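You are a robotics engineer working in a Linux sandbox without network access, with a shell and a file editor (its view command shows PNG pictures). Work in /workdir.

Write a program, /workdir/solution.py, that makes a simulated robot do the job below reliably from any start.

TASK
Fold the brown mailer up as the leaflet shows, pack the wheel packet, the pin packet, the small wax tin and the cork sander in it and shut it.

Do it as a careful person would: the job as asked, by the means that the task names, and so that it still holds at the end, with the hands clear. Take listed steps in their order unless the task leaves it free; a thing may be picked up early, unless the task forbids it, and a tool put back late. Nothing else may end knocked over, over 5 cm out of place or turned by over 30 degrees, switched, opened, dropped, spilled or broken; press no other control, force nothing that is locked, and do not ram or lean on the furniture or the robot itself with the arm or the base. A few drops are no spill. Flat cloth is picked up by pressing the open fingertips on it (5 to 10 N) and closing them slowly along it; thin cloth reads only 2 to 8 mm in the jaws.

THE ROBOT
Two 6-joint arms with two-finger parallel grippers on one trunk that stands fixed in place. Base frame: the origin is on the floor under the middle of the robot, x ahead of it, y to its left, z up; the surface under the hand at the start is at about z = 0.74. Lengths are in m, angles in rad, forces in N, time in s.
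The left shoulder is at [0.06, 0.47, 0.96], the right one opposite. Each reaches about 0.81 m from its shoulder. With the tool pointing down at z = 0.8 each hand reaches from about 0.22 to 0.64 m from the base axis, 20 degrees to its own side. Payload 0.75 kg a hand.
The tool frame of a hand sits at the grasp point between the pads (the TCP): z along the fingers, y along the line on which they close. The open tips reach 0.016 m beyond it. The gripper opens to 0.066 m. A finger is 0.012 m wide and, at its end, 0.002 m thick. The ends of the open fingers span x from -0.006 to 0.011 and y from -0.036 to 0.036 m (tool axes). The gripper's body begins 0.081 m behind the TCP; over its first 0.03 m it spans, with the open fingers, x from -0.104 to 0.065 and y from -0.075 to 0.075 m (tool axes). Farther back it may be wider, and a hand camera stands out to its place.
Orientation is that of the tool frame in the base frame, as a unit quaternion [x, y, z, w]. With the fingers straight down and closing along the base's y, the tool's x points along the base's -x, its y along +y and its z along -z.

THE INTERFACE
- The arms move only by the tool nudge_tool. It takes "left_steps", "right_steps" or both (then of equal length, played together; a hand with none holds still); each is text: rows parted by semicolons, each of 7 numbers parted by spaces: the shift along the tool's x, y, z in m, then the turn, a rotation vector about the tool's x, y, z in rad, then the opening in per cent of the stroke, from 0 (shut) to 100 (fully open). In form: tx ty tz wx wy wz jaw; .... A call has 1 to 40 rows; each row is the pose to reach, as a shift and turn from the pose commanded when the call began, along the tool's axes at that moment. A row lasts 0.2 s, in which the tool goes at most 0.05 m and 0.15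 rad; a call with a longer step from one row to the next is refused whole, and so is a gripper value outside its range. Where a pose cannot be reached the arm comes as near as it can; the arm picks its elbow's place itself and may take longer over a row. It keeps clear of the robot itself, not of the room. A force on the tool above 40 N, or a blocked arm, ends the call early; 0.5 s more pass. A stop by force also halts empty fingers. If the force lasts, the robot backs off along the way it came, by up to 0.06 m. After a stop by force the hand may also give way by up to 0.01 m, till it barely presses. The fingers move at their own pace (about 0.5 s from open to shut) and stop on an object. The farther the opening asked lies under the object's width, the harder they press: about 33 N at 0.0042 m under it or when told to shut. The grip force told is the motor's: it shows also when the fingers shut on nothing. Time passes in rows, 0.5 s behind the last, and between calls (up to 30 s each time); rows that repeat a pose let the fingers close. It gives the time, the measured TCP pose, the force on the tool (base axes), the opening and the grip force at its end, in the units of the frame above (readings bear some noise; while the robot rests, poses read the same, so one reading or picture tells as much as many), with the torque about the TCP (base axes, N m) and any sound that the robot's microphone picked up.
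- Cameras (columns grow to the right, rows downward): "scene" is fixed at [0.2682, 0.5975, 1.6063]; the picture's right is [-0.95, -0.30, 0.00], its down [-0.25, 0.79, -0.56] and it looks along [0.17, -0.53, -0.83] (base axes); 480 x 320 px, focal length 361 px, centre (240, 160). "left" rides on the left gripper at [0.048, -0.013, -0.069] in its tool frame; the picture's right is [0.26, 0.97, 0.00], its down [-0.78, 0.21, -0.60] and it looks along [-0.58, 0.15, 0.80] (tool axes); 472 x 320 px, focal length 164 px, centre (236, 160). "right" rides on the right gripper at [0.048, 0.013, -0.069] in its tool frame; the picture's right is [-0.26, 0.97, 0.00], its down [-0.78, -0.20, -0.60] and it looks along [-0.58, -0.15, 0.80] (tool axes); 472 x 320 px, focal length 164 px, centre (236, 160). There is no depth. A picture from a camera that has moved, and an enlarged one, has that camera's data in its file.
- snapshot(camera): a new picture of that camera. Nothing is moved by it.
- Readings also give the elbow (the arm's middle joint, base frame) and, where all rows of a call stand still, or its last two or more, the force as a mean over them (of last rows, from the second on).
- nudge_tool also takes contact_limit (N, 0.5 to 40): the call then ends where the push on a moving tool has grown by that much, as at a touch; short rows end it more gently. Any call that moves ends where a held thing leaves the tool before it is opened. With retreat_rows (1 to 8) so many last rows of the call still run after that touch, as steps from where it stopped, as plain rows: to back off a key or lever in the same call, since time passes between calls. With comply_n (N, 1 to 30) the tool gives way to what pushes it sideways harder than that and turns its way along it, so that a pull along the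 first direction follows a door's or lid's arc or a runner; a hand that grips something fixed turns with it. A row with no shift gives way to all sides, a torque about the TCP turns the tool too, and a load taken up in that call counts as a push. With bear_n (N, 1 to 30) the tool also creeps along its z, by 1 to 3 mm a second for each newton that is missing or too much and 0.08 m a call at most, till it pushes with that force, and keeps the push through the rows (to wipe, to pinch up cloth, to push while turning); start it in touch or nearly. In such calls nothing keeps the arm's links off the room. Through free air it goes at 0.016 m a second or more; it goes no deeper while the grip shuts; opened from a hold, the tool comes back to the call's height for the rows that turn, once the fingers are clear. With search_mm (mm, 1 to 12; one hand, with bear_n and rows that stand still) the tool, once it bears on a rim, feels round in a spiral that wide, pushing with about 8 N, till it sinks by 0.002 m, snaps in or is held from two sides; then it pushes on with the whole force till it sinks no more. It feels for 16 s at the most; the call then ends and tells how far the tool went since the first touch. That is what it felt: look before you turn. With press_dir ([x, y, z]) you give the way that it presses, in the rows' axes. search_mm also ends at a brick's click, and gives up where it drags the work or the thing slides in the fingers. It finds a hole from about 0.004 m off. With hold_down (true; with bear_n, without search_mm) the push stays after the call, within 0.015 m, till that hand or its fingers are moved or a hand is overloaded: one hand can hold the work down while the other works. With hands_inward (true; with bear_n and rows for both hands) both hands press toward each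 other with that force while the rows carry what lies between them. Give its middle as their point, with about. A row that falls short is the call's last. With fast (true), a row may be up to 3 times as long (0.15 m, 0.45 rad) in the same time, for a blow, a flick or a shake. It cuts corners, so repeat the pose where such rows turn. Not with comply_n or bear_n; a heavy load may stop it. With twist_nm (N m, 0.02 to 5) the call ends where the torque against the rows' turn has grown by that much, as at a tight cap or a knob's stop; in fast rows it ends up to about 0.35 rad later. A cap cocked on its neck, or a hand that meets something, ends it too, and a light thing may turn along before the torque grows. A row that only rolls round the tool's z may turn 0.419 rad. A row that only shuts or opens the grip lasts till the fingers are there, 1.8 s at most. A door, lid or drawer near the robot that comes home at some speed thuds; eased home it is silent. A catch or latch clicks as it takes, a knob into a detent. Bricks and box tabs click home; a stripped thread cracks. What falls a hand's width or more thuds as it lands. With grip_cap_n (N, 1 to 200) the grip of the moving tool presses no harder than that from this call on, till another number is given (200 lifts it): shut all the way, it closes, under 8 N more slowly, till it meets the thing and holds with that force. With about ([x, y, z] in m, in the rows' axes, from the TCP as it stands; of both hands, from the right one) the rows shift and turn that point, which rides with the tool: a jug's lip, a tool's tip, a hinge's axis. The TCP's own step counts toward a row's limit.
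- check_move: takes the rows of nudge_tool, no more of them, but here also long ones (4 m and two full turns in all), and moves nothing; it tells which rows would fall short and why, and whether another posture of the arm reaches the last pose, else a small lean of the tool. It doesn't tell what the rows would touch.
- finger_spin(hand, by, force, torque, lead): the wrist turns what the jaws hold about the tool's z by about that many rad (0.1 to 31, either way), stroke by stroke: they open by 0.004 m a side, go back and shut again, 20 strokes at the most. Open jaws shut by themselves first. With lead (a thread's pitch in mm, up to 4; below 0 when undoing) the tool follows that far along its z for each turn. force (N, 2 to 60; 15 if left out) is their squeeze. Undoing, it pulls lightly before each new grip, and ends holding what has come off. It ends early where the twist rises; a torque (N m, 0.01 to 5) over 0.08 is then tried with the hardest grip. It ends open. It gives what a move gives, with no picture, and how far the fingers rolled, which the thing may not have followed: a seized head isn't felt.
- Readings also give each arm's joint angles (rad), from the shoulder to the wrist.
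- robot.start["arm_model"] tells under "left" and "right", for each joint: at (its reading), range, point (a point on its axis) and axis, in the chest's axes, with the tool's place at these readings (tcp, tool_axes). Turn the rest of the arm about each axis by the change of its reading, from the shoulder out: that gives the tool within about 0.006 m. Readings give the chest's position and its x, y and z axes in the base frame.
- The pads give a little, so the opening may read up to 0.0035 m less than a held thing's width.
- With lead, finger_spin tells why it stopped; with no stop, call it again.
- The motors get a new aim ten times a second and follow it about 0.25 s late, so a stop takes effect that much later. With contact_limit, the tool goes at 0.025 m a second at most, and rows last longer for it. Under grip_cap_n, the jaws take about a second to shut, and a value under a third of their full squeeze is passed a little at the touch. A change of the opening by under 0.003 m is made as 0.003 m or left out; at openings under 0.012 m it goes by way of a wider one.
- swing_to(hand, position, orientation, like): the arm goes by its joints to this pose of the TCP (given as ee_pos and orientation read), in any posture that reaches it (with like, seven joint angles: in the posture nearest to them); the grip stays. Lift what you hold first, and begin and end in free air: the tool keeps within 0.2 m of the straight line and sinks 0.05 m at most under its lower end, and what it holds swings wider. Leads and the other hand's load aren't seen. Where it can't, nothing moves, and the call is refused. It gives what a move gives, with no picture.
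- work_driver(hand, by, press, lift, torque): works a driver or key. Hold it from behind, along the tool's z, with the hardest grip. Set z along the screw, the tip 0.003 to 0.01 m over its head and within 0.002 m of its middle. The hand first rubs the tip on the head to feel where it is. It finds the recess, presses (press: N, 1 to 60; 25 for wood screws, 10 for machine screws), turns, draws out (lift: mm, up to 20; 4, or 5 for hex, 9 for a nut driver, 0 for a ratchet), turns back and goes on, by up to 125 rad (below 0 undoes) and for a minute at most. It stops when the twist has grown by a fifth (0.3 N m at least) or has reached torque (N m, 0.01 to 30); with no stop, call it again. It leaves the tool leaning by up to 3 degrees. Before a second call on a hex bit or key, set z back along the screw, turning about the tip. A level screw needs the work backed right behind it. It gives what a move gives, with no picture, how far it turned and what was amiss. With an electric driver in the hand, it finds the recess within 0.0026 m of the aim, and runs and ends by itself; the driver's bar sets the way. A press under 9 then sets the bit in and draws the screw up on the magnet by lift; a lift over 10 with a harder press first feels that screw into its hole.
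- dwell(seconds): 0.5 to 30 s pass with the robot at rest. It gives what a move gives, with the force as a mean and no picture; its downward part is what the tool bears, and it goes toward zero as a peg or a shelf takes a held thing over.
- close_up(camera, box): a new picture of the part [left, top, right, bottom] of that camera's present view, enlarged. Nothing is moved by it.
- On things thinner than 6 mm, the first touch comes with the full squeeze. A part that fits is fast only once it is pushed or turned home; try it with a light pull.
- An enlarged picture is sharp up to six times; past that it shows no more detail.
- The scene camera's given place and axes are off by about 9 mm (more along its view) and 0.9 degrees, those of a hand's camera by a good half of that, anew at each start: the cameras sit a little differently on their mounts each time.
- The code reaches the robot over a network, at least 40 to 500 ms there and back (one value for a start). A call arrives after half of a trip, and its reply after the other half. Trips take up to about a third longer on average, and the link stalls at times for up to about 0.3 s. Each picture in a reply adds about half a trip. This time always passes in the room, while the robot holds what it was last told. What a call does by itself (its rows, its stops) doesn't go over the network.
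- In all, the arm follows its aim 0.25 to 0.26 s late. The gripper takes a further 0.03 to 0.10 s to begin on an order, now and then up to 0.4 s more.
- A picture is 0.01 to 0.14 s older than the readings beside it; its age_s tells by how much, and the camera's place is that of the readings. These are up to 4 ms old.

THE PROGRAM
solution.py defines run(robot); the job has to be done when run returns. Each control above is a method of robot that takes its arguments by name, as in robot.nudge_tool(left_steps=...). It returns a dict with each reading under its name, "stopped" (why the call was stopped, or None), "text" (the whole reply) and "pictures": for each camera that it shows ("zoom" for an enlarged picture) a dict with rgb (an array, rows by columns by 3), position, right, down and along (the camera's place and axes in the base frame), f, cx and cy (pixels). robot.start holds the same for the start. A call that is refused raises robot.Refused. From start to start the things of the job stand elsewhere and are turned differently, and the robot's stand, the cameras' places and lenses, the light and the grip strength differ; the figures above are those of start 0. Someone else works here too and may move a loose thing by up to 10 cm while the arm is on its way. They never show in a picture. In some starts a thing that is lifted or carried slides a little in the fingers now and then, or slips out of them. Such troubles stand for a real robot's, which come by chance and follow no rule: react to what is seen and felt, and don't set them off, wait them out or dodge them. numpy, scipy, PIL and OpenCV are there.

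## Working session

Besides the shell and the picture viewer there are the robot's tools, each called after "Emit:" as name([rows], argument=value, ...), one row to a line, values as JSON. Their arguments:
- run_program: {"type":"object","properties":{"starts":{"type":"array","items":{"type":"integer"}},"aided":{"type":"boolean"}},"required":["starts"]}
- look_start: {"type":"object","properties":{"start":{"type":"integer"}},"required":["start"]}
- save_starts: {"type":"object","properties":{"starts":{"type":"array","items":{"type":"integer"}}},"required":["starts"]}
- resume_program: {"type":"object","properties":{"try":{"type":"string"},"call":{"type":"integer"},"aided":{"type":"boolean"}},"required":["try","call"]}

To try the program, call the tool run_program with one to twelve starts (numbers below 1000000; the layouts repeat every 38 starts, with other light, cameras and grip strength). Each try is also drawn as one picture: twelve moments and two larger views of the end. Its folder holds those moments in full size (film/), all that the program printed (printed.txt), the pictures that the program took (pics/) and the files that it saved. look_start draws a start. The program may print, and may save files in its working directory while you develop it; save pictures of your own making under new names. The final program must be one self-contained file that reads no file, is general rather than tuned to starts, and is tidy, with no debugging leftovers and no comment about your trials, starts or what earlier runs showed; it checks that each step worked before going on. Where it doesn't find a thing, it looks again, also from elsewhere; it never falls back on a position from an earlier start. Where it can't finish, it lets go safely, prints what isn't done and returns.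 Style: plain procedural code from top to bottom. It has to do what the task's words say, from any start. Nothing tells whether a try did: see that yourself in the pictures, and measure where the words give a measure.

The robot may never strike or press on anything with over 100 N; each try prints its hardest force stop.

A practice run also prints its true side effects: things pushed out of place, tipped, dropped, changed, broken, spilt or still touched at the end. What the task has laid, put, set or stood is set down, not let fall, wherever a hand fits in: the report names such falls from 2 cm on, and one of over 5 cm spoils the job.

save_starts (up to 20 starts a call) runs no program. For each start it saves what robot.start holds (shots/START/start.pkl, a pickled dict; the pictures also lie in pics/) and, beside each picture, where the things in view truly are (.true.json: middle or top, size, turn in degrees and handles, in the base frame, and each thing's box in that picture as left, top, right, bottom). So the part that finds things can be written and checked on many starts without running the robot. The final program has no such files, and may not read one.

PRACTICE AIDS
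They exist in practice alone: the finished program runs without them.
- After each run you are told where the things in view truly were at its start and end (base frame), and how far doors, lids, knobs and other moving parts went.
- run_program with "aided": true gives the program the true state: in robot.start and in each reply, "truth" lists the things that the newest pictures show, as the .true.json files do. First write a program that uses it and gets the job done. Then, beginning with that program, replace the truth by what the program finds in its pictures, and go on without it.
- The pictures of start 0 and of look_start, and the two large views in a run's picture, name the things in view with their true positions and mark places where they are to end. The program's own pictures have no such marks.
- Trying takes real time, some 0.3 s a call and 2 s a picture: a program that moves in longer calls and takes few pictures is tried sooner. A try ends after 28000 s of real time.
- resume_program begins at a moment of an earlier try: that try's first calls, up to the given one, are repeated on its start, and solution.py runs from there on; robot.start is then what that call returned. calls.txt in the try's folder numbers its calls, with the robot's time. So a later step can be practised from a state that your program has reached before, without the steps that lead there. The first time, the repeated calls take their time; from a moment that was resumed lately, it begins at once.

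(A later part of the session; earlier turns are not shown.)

```bash
cd /workdir; cat src/goods.py src/pack.py src/lid.py src/main.py
```

```text
# ---------------------------------------------------------------- finding the goods

GOODS = {'small wax tin': (40, 40, 17), 'pin packet': (56, 22, 18), 'wheel packet': (52, 36, 18), 'cork sander': (48, 26, 18)}
THINGS = {}  # for each that has been found: the middle of its top face, and its heading
BOARD = 0.016


def plan(views, name, X, grain):
    """The views laid onto the level grid X: the direction of edges (doubled, as complex numbers) and the thing's colour."""
    edges, colour, count = 0, 0, 0
    for view in views:
        at, axes = camera(view)
        px = pixels(view, (X - at) @ axes).astype(np.float32)
        rgb = cv2.remap(view['rgb'], px[..., 0], px[..., 1], cv2.INTER_LINEAR)
        shown = cv2.erode(cv2.remap(view['table'], px[..., 0], px[..., 1], cv2.INTER_NEAREST), np.ones((3, 3)))
        down, across = np.gradient(np.sqrt(rgb), grain, axis=(0, 1))
        slope = across + 1j * down
        edges = edges + shown * (slope ** 2).sum(2) / ((np.abs(slope) ** 2).sum(2) + 0.3 ** 2)
        r, g, b = np.log(rgb + 10).transpose(2, 0, 1)
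        like = {'wheel packet': b - g, 'pin packet': r - g - np.abs(g - b)}.get(name, np.minimum(g - b, 2 * (r - g) + 0.1))
        colour, count = colour + shown * np.clip(like / 0.3, 0, 1), count + shown
    count = np.maximum(count, len(views) / 2)
    return edges / count, np.float32(colour / count)


def match_thing(views, name, middle, radius, yaws, grain):
    """The best match of the thing's top face in the level plane through middle: its score, place and heading."""
    steps = np.arange(-radius - 34, radius + 34.1, grain) / 1000
    X = middle + np.stack(np.broadcast_arrays(steps[None], steps[:, None], 0), -1)
    edges, colour = plan(views, name, X, grain)
    allowed = (np.abs(X - middle).max(-1) <= radius / 1000) & (X[..., 0] < 0.6)
    length, width, _ = GOODS[name]
    grid = np.arange(-int(34 / grain), int(34 / grain) + 1) * grain
    best = 0, middle, yaws[0]
    for yaw in yaws if length != width else [0]:
        z = (grid[None] + 1j * grid[:, None]) * np.exp(-1j * np.radians(yaw))
        a, b = np.abs(z.real) - length / 2, np.abs(z.imag) - width / 2
        out, normal = (np.abs(z) - 18.5, z ** 2 / (np.abs(z) ** 2 + 1e-9)) if length == width else (np.maximum(a, b), np.sign(a - b))
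        normal = normal * np.exp(2j * np.radians(yaw))
        score = np.clip(cv2.filter2D(colour, -1, (out < -3) / (out < -3).sum()) / 0.35, 0, 1) * allowed
        for side in ((a > b) & (z.real > 0), (a > b) & (z.real < 0), (a <= b) & (z.imag > 0), (a <= b) & (z.imag < 0)):
            rim = side * np.exp(-(out / max(1, grain)) ** 2)
            kernel = rim * normal / rim.sum()
            fit = sum(cv2.filter2D(np.float32(part(edges)), -1, part(kernel)) for part in (np.real, np.imag))
            score = score * np.clip(fit + 0.05, 0, 1) ** 0.25
        if score.max() > best[0]:
            best = score.max(), X[np.unravel_index(score.argmax(), score.shape)], yaw
    return best


# ---------------------------------------------------------------- packing

SPOTS = {  # where each thing goes in the mailer, and the tilt that keeps the hand off the lid
    'small wax tin': (34, 24, 28), 'pin packet': (-26, 27, 28), 'wheel packet': (-29.5, -18, 4), 'cork sander': (31.5, -17, 4)}


def bare_share(views, middle, radii):
    """How much of some rings round middle shows the bare table."""
    return bare(views, middle + np.array([(r * np.cos(a), r * np.sin(a), 0) for r in radii for a in np.arange(0, 6.28, 0.2)])).mean()


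def in_mailer(place):
    u, v, _ = (place - W(0, 4, 0)) @ box_frame()[1] * 1000
    return abs(u) < 71 and abs(v) < 43


def spot_thing(h, name, middle, radius, distance):
    """Look for a thing round middle from three sides; notes its place if it is there."""
    park('right' if h == 'left' else 'left')
    views = [view for turn in (0, 80, -80) for view in gaze(h, middle, yawed(turn) @ (middle - shoulder(h)), 20, distance)]
    if not views:
        return False
    top = TABLE + GOODS[name][2] / 1000
    _, place, yaw = max((match_thing(views, name, np.array([*middle[:2], top + z]), radius, range(0, 180, 10), 2) for z in (0, BOARD)),
                        key=lambda match: match[0])
    place[2] = top + (CARD / 1000 if in_mailer(place) else 0 if bare_share(views, place, [0.04]) > 0.55 else BOARD)
    score, place, yaw = match_thing(views, name, place, 10, yaw + np.arange(-9, 10, 1.5), 1)
    rival = {'cork sander': 'small wax tin', 'small wax tin': 'cork sander'}.get(name)
    if score < 0.35 or rival and match_thing(views, rival, place, 14, range(0, 180, 10), 1)[0] > score:
        return False
    THINGS[name] = place, yaw
    return True


def find_thing(name):
    """Look where the thing was last, or else all over the table."""
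    for wide in (None, (0.4, -0.13), (0.38, 0.15), (0.4, -0.3), (0.38, 0.33), (0.4, -0.05)):
        if wide and not spot_thing('left' if wide[1] > 0.05 else 'right', name, np.array([*wide, TABLE]), 200, 0.32):
            continue
        if name in THINGS:
            place = THINGS.pop(name)[0]
            if spot_thing('left' if place[1] > 0.05 else 'right', name, place, 120, 0.23):
                return
    raise Trouble('the %s was not found' % name)


def grip_point(name):
    return THINGS[name][0] - UP * (GOODS[name][2] - 9) / 1000


def route(h, name, R0, ahead, P1, R1, width):
    """The poses that carry a thing from where it lies by way of ahead to P1, or None if the arm can't do that."""
    P0, turn = grip_point(name), turn_of(R1 @ R0.T)
    start = np.array([*P0[:2], max(ahead[2], P0[2] + 0.02)])
    points = [(P0, R0)] + [(start + (ahead - start) * s, rotv(turn * s) @ R0) for s in np.linspace(0, 1, 25)] + [(P1, R1)]
    if not all(easy(h, *point) for point in points) or room(h, reading_for(h, P0, R0), min(66, width + 14), surroundings(h, name)) < 0.001:
        return None
    return [(*point, 0) for point in points]


def route_in(name):
    """How the left hand can put the thing into the mailer: gripped end to end, which will be along the mailer."""
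    (u, v, tilt), (length, width, _) = SPOTS[name], GOODS[name]
    R1 = frame(leaning(D(0, 1, 0), tilt), D(1, 0, 0))
    turn = (THINGS[name][1] - BOX['yaw'] + 90) % 180 - 90
    for turn in (0, 40, -40, 80, -80) if length == width else (turn, turn - 180 * np.sign(turn)):
        points = route('left', name, yawed(turn) @ R1, W(u, min(v - 25 * (tilt > 10), 0), 82), W(u, v, CARD + 8.5), R1, length)
        if points:
            return points, length
    return None


def route_over(name):
    """How the right hand can bring the thing to a bare place that the left hand reaches."""
    views = gaze('right', np.array([0.37, 0.1, TABLE]), np.array([0.5, 1, 0]), 30, 0.28)
    spots = [np.array([x, y, TABLE]) for y in (0.12, 0.14, 0.1, 0.16) for x in (0.35, 0.33, 0.37, 0.31, 0.39, 0.41)]
    spots = [spot for spot in spots if views and bare_share(views, spot, [0.015, 0.03, 0.045]) > 0.97]
    (length, width, _), yaw = GOODS[name], THINGS[name][1]
    for tilt in (10, 20, 0, 30):
        for closing in (90, -90, 0, 180):
            for spot in spots:
                for lean, heading in [(lean, BOX['yaw'] + k) for lean in (90, -90) for k in (0, 180, 30, 210, -30, 150)]:
                    R0 = frame(leaning(yawed(yaw + closing + lean)[:, 0], tilt), yawed(yaw + closing)[:, 0])
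                    R1, across_it = yawed(heading - yaw) @ R0, width if closing % 180 else length
                    points = easy('right', spot, R1) and route('right', name, R0, spot + UP * 0.053, spot + UP * 0.0085, R1, across_it)
                    if points:
                        return points, across_it
    raise Trouble('the %s is out of reach' % name)


def move_thing(h, name, points, width):
    """Pick the thing up, carry it through the points and set it down. Gives False if it wasn't there or slipped."""
    (place, yaw), (P, R, _) = THINGS[name], points[0]
    park('right' if h == 'left' else 'left')
    travel(h, P - R[:, 2] * 0.05, R, min(66, width + 20))
    score, seen, _ = match_thing([snapshot(h)], name, place, 30, yaw + np.arange(-6, 7, 3), 1)
    if score < 0.2 or np.linalg.norm(seen - place) > 0.007:
        return False
    go(h, P - R[:, 2] * 0.02, step=0.015, learn=True)
    go(h, P, jaw=min(66, width + 14), step=0.008)
    held = abs(grip(h, 0, 18) - width + 1.5) < 4
    if held:
        held = play(h, line(h, points[1:-1], 0.02)) and play(h, line(h, points[-1:], 0.008)) and abs(S[h]['gap'] * 1000 - width + 1.5) < 4
    P1, R1 = aim(h)
    THINGS[name] = np.array([*P1[:2], points[-1][0][2] + 0.009]), yaw + np.degrees(turn_of(R1 @ R.T)[2])
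    grip(h, min(66, width + 6), 18)
    away(h, -R1[:, 2] * 0.08)
    return held


def pack(name):
    for _ in range(9):
        find_thing(name)
        if in_mailer(THINGS[name][0]):
            return
        if not route_in(name):
            move_thing('right', name, *route_over(name))
            continue
        move_thing('left', name, *route_in(name))
        look()
    raise Trouble('the %s would not go in' % name)


# ---------------------------------------------------------------- wings, flap and lid

def across(a, b, z):
    """The hand pointing along z, one fingertip at b and the other over or under a."""
    d = a - b
    d = d - UP * (d @ z) / z[2]
    return b + d / 2, frame(z, -d), np.linalg.norm(d) * 1000


def lid_angles(**angles):
    return {'back': BOX['back'], 'lid': BOX['lid'], **angles}


def twist_pose(su, angle, loose=0):
    """One finger in front of the lid, the other behind the wing."""
    wing = named('wing', su)
    angles = lid_angles(**{wing: angle})
    a = on_panel('lid', (su * np.interp(angle, [0, 40], [64, 55]), 185), angles, -10 - loose)
    b = on_panel(wing, (su * 116, 186), angles, np.interp(angle, [0, 90], [13, 3]) + loose)
    return across(a, b, leaning(D(-su * 0.5, 1, 0), 24))


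def wing_pose(su, angle):
    """One finger behind the lid, the other outside the wing."""
    wing = named('wing', su)
    angles, off = lid_angles(**{wing: angle}), 8 * np.cos(np.radians(angle / 2))
    a, b = on_panel('lid', (su * 56, 190), angles, off), on_panel(wing, (su * 112, 190), angles, off)
    return across(a, b, unit(D(-su * np.interp(angle, [40, 110], [0.25, 0.45]), -np.interp(angle, [40, 150], [0.24, 0]), -1)))


def fold_wing(su):
    """Twist the wing half way in, then squeeze it flat onto the lid, so that it springs back square."""
    wing = named('wing', su)
    for _ in range(5):
        if BOX[wing] > 82:
            return
        hold_down(-su)
        if BOX[wing] < 35:
            approach(twist_pose(su, 0, 10), D(su * 0.05, 0, 0), 0.02)
            follow('left', [twist_pose(su, e) for e in range(0, 116, 5)] + [twist_pose(su, e, 3) for e in range(100, 39, -10)])
            away('left', UP * 0.045 + D(0, -0.015, 0))
            away('left', D(su * 0.08, 0, 0))
            BOX[wing] = 55
        else:
            approach(wing_pose(su, 35), D(su * 0.02, 0.025, 0), 0.02)
            follow('left', [wing_pose(su, e) for e in [*range(40, 173, 3), *range(160, 59, -10)]])
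            away('left', D(su * 0.05, 0.03, 0.03))
            BOX[wing] = 92
        look(wing, su=su)
    raise Trouble('a wing would not stay in')


def crease_pose(lid, flap, jaw=0):
    """The fingers along the flap, their tips near its crease."""
    return panel_pose(('flap', (0, 238), (0, -1), -1), lid_angles(lid=lid, flap=flap), jaw)


def crease_flap():
    for _ in range(4):
        if BOX['flap'] > 42:
            return
        hold_down(1, (87, -26), 38)
        start = BOX['lid'], BOX['flap']
        approach(crease_pose(*start, 40), D(-0.1, 0, 0), 0.02)
        pinch(CARD)
        lead([crease_pose(*row) for row in stages([start, (-6, max(20, start[1])), (-14, 60), (-16, 112)], 10)])
        grip('left', 20)
        follow('left', [crease_pose(*row, 24) for row in stages([(-16, 112), (-3, 55)], 10)])
        away('left', -aim('left')[1][:, 2] * 0.06)
        BOX['flap'] = 54
        look('lid', 'flap')
    raise Trouble('the flap would not stay bent')


def flap_pose(lid, flap, tilt, wide=0):
    """One fingertip on the flap, the other on the lid or behind it."""
    angles = lid_angles(lid=lid, flap=flap)
    b = on_panel('flap', (0, 254.3), angles, 0.5)
    R = frame(leaning(D(0, 1, 0), tilt), D(0, 1, 0))
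    normal = D(*fold(angles)['lid'][0][:, 2])
    gap = min(56, 1000 * (on_panel('lid', (0, 200), angles, 0.5) - b) @ normal / (R[:, 1] @ normal) + np.interp(flap, [40, 95], [20, 0]))
    return b + R[:, 1] * (gap - wide) / 2000, R, gap + wide


TUCK = [(-3, 35, -18), (4, 60, -20), (14, 85, -24), (20, 105, -18), (24, 135, -3), (28, 135, 1),  # lid, flap, the hand's tilt
        (52, 135, 25), (62, 132, 32), (71, 122, 36)]


def tuck_flap():
    """Squeeze the flap toward the lid and bring the lid down, so that the flap enters behind the front wall."""
    hold_down(1, (87, -26), 38)
    P, R, jaw = flap_pose(*TUCK[0])
    approach((P, R, jaw), -R[:, 2] * 0.03, 0.03)
    follow('left', [flap_pose(*row) for row in stages(TUCK[:6], 6)])
    BOX.update(lid=28, flap=120)
    park('right')
    follow('left', [flap_pose(*row) for row in stages(TUCK[5:], 6)] + [flap_pose(*TUCK[-1], wide) for wide in (8, 16, 24, 30)])
    away('left', UP * 0.07)
    BOX.update(lid=71, flap=100)


def press_lid():
    P = W(0, -38, 62)
    R = handy('left', P, leaning(D(0, 1, 0), 5), D(1, 0, 0))
    travel('left', P + UP * 0.08, R, 40)
    follow('left', [(P + UP * z, R, 40) for z in np.arange(0.05, 0.001, -0.003)])
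    bear('left', [(*aim('left'), 40)] * 8, 10)
    away('left', UP * 0.08)
    BOX.update(lid=90, flap=90)


def shut_lid():
    for _ in range(6):
        if BOX['lid'] > 86 and BOX['flap'] > 80:
            return
        if BOX['lid'] > 58 and BOX['flap'] > 80:
            press_lid()
        else:
            tuck_flap()
        look('lid', 'flap')
    raise Trouble('the lid would not stay shut')


# ---------------------------------------------------------------- the job

def draw_back(h):
    if room(h, S[h]['q'], S[h]['jaw'], surroundings(h)) < 0.02:
        grip(h, min(66, S[h]['gap'] * 1000 + 12))
        away(h, UP * 0.02 - aim(h)[1][:, 2] * 0.05)


def free_hands():
    """Let go of the card and take both hands out of the way."""
    for h in SIDE:
        for move in (settle, draw_back, park):
            try:
                move(h)
            except Trouble as trouble:
                print('While drawing the %s hand back: %s' % (h, trouble))


def steps():
    first, second, packing, last = (0.405, 0.31, -121), (0.39, 0.24, 75), (0.39, 0.34, 75), (0.40, 0.23, -88)
    x = np.clip(BOX['x'] - 0.03, 0.31, 0.39)  # drawn no nearer to the leaflet than it lay
    return [('slide the blank into place', slide_blank, x),
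            ('raise the back wall', raise_wall, 'back', (x, 0.32, -88), (0.40, 0.31, -100)),
            ('raise the front wall', raise_wall, 'front', (0.40, 0.31, -112), (0.40, 0.31, -112)),
            ('fold the left ears in', fold_ears, -1),
            ('raise the left outer wall', start_side, -1, first),
            ('roll the left inner wall over', finish_side, -1),
            ('turn the mailer round', move_mailer, -1, (0.43, 0.30, 145), second),
            ('fold the right ears in', fold_ears, 1),
            ('raise the right outer wall', start_side, 1, second),
            ('roll the right inner wall over', finish_side, 1),
            ('make room beside the mailer', move_mailer, 1, packing),
            *[('pack the ' + name, pack, name) for name in SPOTS],
            ('bring the mailer back', move_mailer, 1, second),
            ('fold the right wing', fold_wing, 1),
            ('turn the mailer back', move_mailer, -1, (0.43, 0.28, -10), last),
            ('fold the left wing', fold_wing, -1),
            ('fold the flap', crease_flap),
            ('shut the lid', shut_lid)]


def attempt(step, *args):
    """Do a step; after trouble, draw back, look again and go on from what is found."""
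    for again in range(3):
        try:
            if again:
                look(*CREASES)
            step(*args)
            return True
        except Trouble as trouble:
            print('Trouble:', trouble)
            free_hands()
    return False


def run(robot):
    begin(robot)
    try:
        calibrate()
    except Trouble as trouble:
        print('Nothing is done:', trouble)
        return
    job = steps()
    while job and attempt(*job[0][1:]):
        job.pop(0)
    free_hands()
    print('Not done: ' + '; '.join(step[0] for step in job) if job else 'The mailer is folded, packed and shut.')
```

```bash
cd /workdir; cat src/dbg.py src/mk.py src/mock.py dev/s.sh dev/o.sh dev/rl.py dev/sub.py
```

```text
# ---- development only ----
import pickle, sys, copy
np.set_printoptions(precision=1, suppress=True, linewidth=200)
LOG=[]; TR={}; SEEN=[]; LAST={}; N=[0]; VIEWS=[]
OUT=open('out.txt','w')
_print=print
def print(*a):
    OUT.write(' '.join(str(x) for x in a)+'\n'); OUT.flush()
    if str(a[0]).startswith(('Trouble','Not','The mailer')): _print(*a)
SHORT={'front wall':'front','back wall':'back','lid':'lid','tuck flap':'flap'}
for _s,_t in(('left','L'),('right','R')):
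    SHORT.update({_s+' outer wall':'outer'+_t,_s+' wall top':'top'+_t,_s+' inner wall':'inner'+_t,_s+' front ear':'earF'+_t,_s+' back ear':'earB'+_t,_s+' lid wing':'wing'+_t})
def _truth(r):
    if 'truth' in r:
        SEEN.clear()
        for t in r['truth']:
            n=t['name'].replace('brown mailer ',''); n=SHORT.get(n,n); TR[n]=t; SEEN.append(n)
def chain():
    f=sys._getframe(2); o=[]
    while f and f.f_code.co_name not in('attempt','run'):
        if f.f_code.co_name[0]!='_' and f.f_code.co_name not in('call','play','<listcomp>','<genexpr>'): o.append(f.f_code.co_name)
        f=f.f_back
    return o[::-1]
def boxerr():
    m=TR.get('brown mailer')
    if not m or 'brown mailer' not in SEEN: return ''
    d=(np.array(m['centre'])-W(0,0,1.5))@box_frame()[1]*1000
    return '| box %.0f %.0f %.0f y%.0f t%d'%(*d,(m['yaw']-BOX['yaw']+180)%360-180,m['tilt'])
def changed():
    o=[]
    for n in SEEN:
        if 'now' in TR[n]:
            if abs(TR[n]['now']-LAST.get(n,0))>1.5: o.append('%s=%.0f'%(n,TR[n]['now'])); LAST[n]=TR[n]['now']
        elif n in GOODS:
            c=np.array(TR[n]['centre'])
            if n in LAST and abs(c-LAST[n]).max()>.003: o.append('%s=%s y%.0f t%d'%(n,np.round((c-W(0,0,0))@box_frame()[1]*1000),TR[n]['yaw'],TR[n]['tilt'])); LAST[n]=c
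            LAST.setdefault(n,c)
    return ' '.join(o)
_call0=call
def call(name,**args):
    r=_call0(name,**args); _truth(r); N[0]+=1; c=chain()
    if name=='nudge_tool' or name=='swing_to':
        h=args.get('hand') or ('left' if 'left_steps' in args else 'right'); ch=changed()
        extra=' '.join([l for l in r['text'].split('\n') if l.startswith('heard')]+([r['stopped'][:110]] if r['stopped'] else [])+([r['text'][r['text'].index('out of reach'):][50:150]] if 'out of reach' in r['text'] else []))
        if ch or extra or not ('travel' in c or 'land' in c or 'settle' in c):
            print('  #%d'%N[0],'>'.join(c[1:] or c),h[0],(tip(h)-W(0,0,0))@box_frame()[1]*1000,'F%d,%d,%d'%tuple(S[h]['f']@box_frame()[1]),'g%.1f'%(S[h]['gap']*1000),boxerr(),ch,extra)
    return r
_as_view0=as_view
def as_view(h,picture):
    v=_as_view0(h,picture); v['n']=N[0]
    VIEWS.append(dict(n=N[0],h=h,q=v['q'],gap=S[h]['gap'],chain=chain(),picture={k:x for k,x in picture.items() if k!='rgb'},png=cv2.imencode('.png',picture['rgb'])[1],truth={k:TR[k] for k in SEEN},box=dict(BOX),things=dict(THINGS)))
    return v
STATES={}
def _keep(tag):
    STATES[N[0]]=dict(tag=tag,BOX=dict(BOX),THINGS=dict(THINGS),S={k:(copy.deepcopy(v) if k in SIDE else v) for k,v in S.items() if k!='robot'})
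_fit0=fit_mailer
def fit_mailer(views,loose):
    e=dict(BOX); ok=_fit0(views,loose); LOG.append(dict(views=[v['n'] for v in views],loose=loose,expected=e,got=dict(BOX),ok=ok))
    bad=' '.join('%s=%.0f(%.0f)'%(n,BOX[n],TR[n]['now']) if n in SEEN else '%s=%.0f'%(n,BOX[n]) for n in CREASES if (n in loose and len(loose)<8) or (n in SEEN and abs(BOX[n]-TR[n]['now'])>5))
    print('#%d LOOK'%N[0],'ok' if ok else 'BAD',agreement(views),'%.3f %.3f %.1f'%(BOX['x'],BOX['y'],BOX['yaw']),boxerr(),bad); _keep('look')
    return ok
_match0=match_thing
def match_thing(views,name,middle,radius,yaws,grain):
    r=_match0(views,name,middle,radius,yaws,grain); t=TR.get(name)
    print('#%d MATCH'%N[0],name,len(views),radius,'%.2f'%r[0],r[1]*1000,'%.0f'%r[2],*(['err',(r[1]-t['centre'])*1000-[0,0,9],'%.0f'%((r[2]-t['yaw']+90)%180-90)] if t else []))
    return r
_attempt0=attempt
def attempt(step,*args):
    print('#%d STEP'%N[0],step.__name__,*args); _keep('step'); return _attempt0(step,*args)
_cal0=calibrate
def calibrate():
    _cal0(); print('#%d CAL'%N[0],'%.3f %.3f %.1f'%(BOX['x'],BOX['y'],BOX['yaw']),boxerr(),*[np.degrees(S[h]['off']) for h in SIDE])
FINE={}
_play0=play
def play(h,rows,**o):
    n=next((FINE[c] for c in chain() if c in FINE),0) if 'bear_n' not in o and 'travel' not in chain() else 0
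    if not n: return _play0(h,rows,**o)
    return all(_play0(h,rows[i:i+n],**o) for i in range(0,len(rows),n))
def save(): pickle.dump(dict(fits=LOG,views=VIEWS,states=STATES,cal={h:{k:S[h][k] for k in('off','mount','casts')} for h in SIDE}),open('log.pkl','wb'))
_run0=run; _steps0=steps
RESUME=None; FIRST=0; UPTO=99
def steps(): return _steps0()[FIRST:UPTO]
def run(robot):
    global calibrate,begin
    if RESUME:
        def begin(robot):
            S.update(robot=robot); st=pickle.loads(RESUME); N[0]=st['n']
            for k,v in st['S'].items(): S[k]=v
            BOX.update(st['BOX']); THINGS.update(st['THINGS'])
        def calibrate(): pass
    try: _run0(robot)
    finally: save()
"""mk.py [final] | [upto=N] [run=R start=S call=N first=K]  -> solution.py"""
import sys,pickle,glob,py_compile
o=dict(a.split('=') if '=' in a else (a,1) for a in sys.argv[1:])
src=''.join(open('/workdir/src/%s.py'%f).read() for f in 'head kin arm model sight goods roam work pack lid main'.split())
if 'final' not in o:
    src+=open('/workdir/src/dbg.py').read()
    if 'upto' in o: src+='UPTO=%s\n'%o['upto']
    if 'run' in o:
        d=glob.glob('/workdir/runs/%03d_start%s'%(int(o['run']),o.get('start','*')))[0]; L=pickle.load(open(d+'/log.pkl','rb'))['states']
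        n=int(o['call']); st=dict(L[n],n=n)
        src+='FIRST=%s\nRESUME=%r\n'%(o['first'],pickle.dumps(st,2))
    if 'fine' in o: src+='FINE=%r\n'%{k.split(':')[0]:int(k.split(':')[1]) for k in o['fine'].split(',')}
    if 'extra' in o: src+=open(o['extra']).read()
open('/workdir/solution.py','w').write(src); py_compile.compile('/workdir/solution.py',doraise=True)
"""ideal robot, no vision: python3 src/mock.py STARTS"""
import sys,os,pickle,json,time,numpy as np
from scipy.spatial.transform import Rotation as Rot
sys.path.insert(0,'/workdir/dev')
from clear import hand
from functools import lru_cache
from matplotlib_free import inside_dist
@lru_cache(None)
def cloud(gap):
    H=hand(gap); H={k:(v[v[:,2]<-28] if k[0]=='f' else v) for k,v in H.items()}
    H={k:v[np.unique(np.round(v/7).astype(int),axis=0,return_index=True)[1]] for k,v in H.items()}
    return np.concatenate(list(H.values())),np.concatenate([[k]*len(v) for k,v in H.items()])
def where():
    f=sys._getframe(); o=[]
    while f:
        if f.f_code.co_filename.endswith('solution.py') and f.f_code.co_name not in('run','play','call','attempt','follow','<listcomp>'): o.append(f.f_code.co_name)
        f=f.f_back
    return o[::-1]
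def local(fn,key):
    f=sys._getframe()
    while f:
        if f.f_code.co_name==fn: return f.f_locals[key]
        f=f.f_back
def hits(G,P,R,gap,lim=5):
    c,B=G['box_frame'](); X,nm=cloud(int(gap/4)*4); X=X@(B.T@R).T+B.T@(P-c)*1000; out={}
    if X[:,2].min()>290: return {}
    for n,(Rn,t) in G['fold'](G['BOX']).items():
        L=(X-t)@Rn; i=np.where(np.abs(L[:,2]-1.5)<1.5+lim)[0]
        if not len(i): continue
        d=np.hypot(inside_dist(n,G['PANELS'][n][3],L[i,:2]),np.maximum(np.abs(L[i,2]-1.5)-2.5,0))
        if d.min()<lim: out[nm[i[d.argmin()]]+'/'+n]=round(float(d.min()))
    return out
class Refused(Exception): pass
class Robot:
    Refused=Refused
    def __init__(s,st):
        s.start=pickle.load(open(f'/workdir/shots/{st}/start.pkl','rb')); s.th={}
        for c in ['scene','left','right']:
            for t in json.load(open(f'/workdir/shots/{st}/pics/000_{c}.true.json'))['things']: s.th[t['name']]=t
        s.a={h:[np.array(s.start[h+'_ee_pos']),Rot.from_quat(s.start[h+'_orientation']).as_matrix(),100] for h in('left','right')}
        s.t=0; s.n=0; s.said=set(); s.pics=0
    def rep(s,**k):
        s.n+=1; G=s.G; r={'stopped':None,'text':'heard: click, click' if 'press_tabs' in where() else '','t':s.t,'pictures':{}}
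        for h,(p,R,j) in s.a.items():
            q=G['joints'](h,p,R); q=np.zeros(6) if q is None else q; P=local('land','P')
            gap=max(j*.00066,(local('pinch','thickness') or local('move_thing','width') or 2)/1000)
            if 'pinch_roll' in where() and 'grip' in where(): gap=.06
            r.update({h+'_ee_pos':list(p),h+'_orientation':list(Rot.from_matrix(R).as_quat()),h+"_ft_force":[0,0,20*(P is not None and G['S'][h]['want'] is not None and local('land','z') is not None and local('land','z')<.001) if 'land' in where() and 'z' in landlocals() else 0],h+'_finger_gap':gap,h+'_joint angles':list(np.insert(q,2,0))})
        r.update(k); return r
    def nudge_tool(s,left_steps=None,right_steps=None,**o):
        G=s.G; w=where()
        for h,st in(('left',left_steps),('right',right_steps)):
            if not st: continue
            rows=np.array([[float(x) for x in r.split()] for r in st.split(';')]); assert len(rows)<=40
            p0,R0,_=s.a[h]; p,R=p0,R0; q0=G['joints'](h,p,R); bad=set(); near={}; other='left' if h=='right' else 'right'; O,ro=G['balls'](other,G['S'][other]['q'],G['S'][other]['jaw'])
            for r in rows:
                p1=p0+R0@r[:3]; R1=R0@Rot.from_rotvec(r[3:6]).as_matrix()
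                assert np.linalg.norm(p1-p)<.0501 and Rot.from_matrix(R.T@R1).magnitude()<.1501 and 0<=r[6]<=100
                p,R=p1,R1; q=G['joints'](h,p,R)
                if q is None: bad.add('reach'); continue
                if q[4]<.22: bad.add('singular')
                if q[4]>2.15 or abs(q[3])>3 or abs(q[5])>3 or q[1]>1.2 or q[2]>3.05 or q[1]<-1.8: bad.add('limit')
                if q0 is not None and abs(q-q0).max()>.4: bad.add('jump')
                q0=q; TP,TR=G['pose_of'](h,q+G['S'][h]['off'])
                for c in [(-.11,.02,-.125),(-.11,-.02,-.125),(-.1,.02,-.097),(-.1,-.02,-.097),(.065,0,-.08),(.02,.075,-.074),(.02,-.075,-.074),(-.018,.075,-.074),(-.018,-.075,-.074),(0,.04,-.2),(0,-.04,-.2),(.04,0,-.2),(-.04,0,-.2)]:
                    x=TP+TR@c
                    if x[2]<.744: bad.add('table')
                    if x[2]<.845 and x[0]<.185: bad.add('platform')
                    if x[0]-.3*(x[2]-.74)>.6: bad.add('leaflet')
                X,rr=G['balls'](h,q,r[6]*.66)
                if (np.linalg.norm(X[:,None]-O,axis=2)-ro-rr[:,None]).min()<.015: bad.add('otherarm')
                if os.environ.get('HIT') and not {'carry','grip','lead'}&set(w):
                    for k,v in hits(G,TP+TR@[.0025,0,.016],TR,r[6]*.66).items(): near[k]=min(v,near.get(k,9))
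            if near: bad.add(' '.join('%s=%d'%k for k in near.items()))
            key=('>'.join(w),tuple(sorted(bad)))
            if bad and key not in s.said: s.said.add(key); print('  ',s.n+1,h,key[0],*bad,np.round(p,2),q if q is None else np.round(q,1))
            s.a[h]=[p,R,rows[-1,6]]; s.t+=.2*len(rows)+.8
        return s.rep()
    def swing_to(s,hand,position,orientation,**o):
        s.a[hand][:2]=np.array(position),Rot.from_quat(orientation).as_matrix(); return s.rep()
    def dwell(s,seconds): s.t+=seconds; return s.rep()
    def snapshot(s,camera): s.pics+=1; return s.rep(pictures={camera:s.start['pictures'][camera]})
def landlocals():
    f=sys._getframe()
    while f.f_code.co_name!='land': f=f.f_back
    return f.f_locals
if __name__=='__main__':
    os.makedirs('/tmp/mock',exist_ok=True); os.chdir('/tmp/mock')
    for st in sys.argv[1:]:
        r=Robot(int(st)); G=r.G={}; exec(compile(open('/workdir/solution.py').read(),'/workdir/solution.py','exec'),G); t0=time.time()
        if 'brown mailer' not in r.th or any(n not in r.th for n in G['GOODS']): print('no truth',st); continue
        def cal():
            m=r.th['brown mailer']; G['BOX'].update(x=m['centre'][0],y=m['centre'][1],yaw=m['yaw']); G['park']('right')
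            T=np.clip(G['W'](0,30,0),[.33,.14,0],[.4,.26,1]); n=len(G['survey']('left',T,G['ROUND']['left'])); G['park']('left'); k=len(G['survey']('right',T-[0,.1,0],G['ROUND']['right'])); G['park']('right')
            if n<10 or k<6: print('   cal views',n,k)
        where_is={n:(np.array(r.th[n]['centre'])+[0,0,.009],r.th[n]['yaw']) for n in G['GOODS']}
        def match(views,name,middle,radius,yaws,grain):
            p,y=where_is[name]; return (.7 if abs(p-middle)[:2].max()*1000<=radius else 0),np.array([*p[:2],middle[2]]),y
        mv=G['move_thing']
        def move(h,name,*a):
            k=mv(h,name,*a); where_is[name]=G['THINGS'][name]; return k
        move.__code__=move.__code__.replace(co_name='move')
        fg=G['finger']
        G.update(calibrate=cal,as_view=lambda h,p:{},fit_mailer=lambda v,l:True,match_thing=match,move_thing=move,bare_share=lambda v,m,r_:float(m[1]>.08),
                 finger=lambda h,w:np.array([0,0,.743 if w@G['D'](1,0,0)>0 else .74 if local('heights','angle')<0 else .7407]),_print=lambda *a:print('  ',*a))
        if 'LOG' not in G: G['print']=lambda *a:print('  ',*a)
        G['run'](r); print('ok',st,r.n,'calls',r.pics,'pics',round(r.t),'s',round(time.time()-t0),'cpu')
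# summary of a run: steps, looks, troubles
for d in /workdir/runs/$(printf %03d $1)_start${2:-*}; do echo "== $d"; grep -v '^  #' $d/out.txt | grep -v "${3:-MATCH}" | sed -E 's/np.float64//g; s/ +/ /g' | cut -c1-${W:-170}; done
# o.sh RUN START [from-call] [to-call] [grep -v pattern]
f=$(ls -d /workdir/runs/$(printf %03d $1)_start$2)/out.txt
awk -v a=${3:-0} -v b=${4:-99999} '{ if (match($0,/#[0-9]+/)) n=substr($0,RSTART+1,RLENGTH-1)+0; if (n>=a && n<=b) print }' $f | grep -v "${5:-heights\|>pinch>}" | sed -E 's/>go>follow//; s/np.float64//g; s/ +/ /g; s/\[ /[/; s/stopped in row [0-9]+ \([a-z ]+\): //' | cut -c1-${W:-150}
"""offline harness for src: load(run,start) -> L ; view(n)"""
import sys,pickle,glob,numpy as np,cv2
src=''.join(open('/workdir/src/%s.py'%f).read() for f in 'head kin arm model sight goods roam work pack lid main'.split())
exec(compile(src,'src','exec'),globals())
np.set_printoptions(precision=2,suppress=True,linewidth=200)
SHORT={'front wall':'front','back wall':'back','lid':'lid','tuck flap':'flap'}
L={}
def load(run,st):
    S['edge']=.1
    L.clear(); L.update(pickle.load(open(glob.glob('/workdir/runs/%03d_start%s'%(run,st))[0]+'/log.pkl','rb')))
    for h in SIDE: S[h]=dict(off=L['cal'][h]['off'].copy(),mount=L['cal'][h]['mount'].copy(),casts=list(L['cal'][h]['casts']))
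    L['v']={v['n']:v for v in L['views']}
    return L
def view(n):
    v=L['v'][n]; h=v['h']; S[h]['q']=v['q']; S[h]['gap']=0
    o=as_view(h,dict(v['picture'],rgb=cv2.imdecode(v['png'],1))); o['n']=n; o['raw']=cv2.imdecode(v['png'],1); return o
def state(n):
    s=L['states'][n]; BOX.update(s['BOX']); THINGS.clear(); THINGS.update(s['THINGS'])
    import copy
    for k,v in s['S'].items(): S[k]=copy.deepcopy(v)
def draw(v,k=2,mode='rgb',text=''):
    im=np.uint8(np.clip(v['rgb']*150/np.percentile(v['rgb'],75),0,255)) if mode=='rgb' else np.uint8(np.dstack([np.clip(v['card'],0,1)*200,np.clip(-v['card'],0,1)*140,v['table']*50]))
    im=cv2.resize(im,None,fx=k,fy=k,interpolation=cv2.INTER_CUBIC); at,axes=camera(v)
    for o,(M,t) in zip(OUTLINES,placed()):
        X=(o@M.T+t-at)@axes
        if X[:,2].min()>.02: cv2.polylines(im,[np.int32(((pixels(v,X)+.5)*k-.5)*16)],True,(255,255,0),1,cv2.LINE_AA,4)
    cv2.putText(im,'%s %s'%(v['n'],text),(4,16),0,.55,(255,255,255),1); return im
def sheet(ims,cols=2):
    ims=list(ims)+[ims[0]*0]*(-len(ims)%cols)
    cv2.imwrite('/tmp/v.png',np.vstack([np.hstack(ims[i:i+cols]) for i in range(0,len(ims),cols)])[...,::-1])
def sub(f,a,b):
    s=open('/workdir/src/'+f).read(); assert s.count(a)==1,(f,a,s.count(a)); open('/workdir/src/'+f,'w').write(s.replace(a,b))
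```

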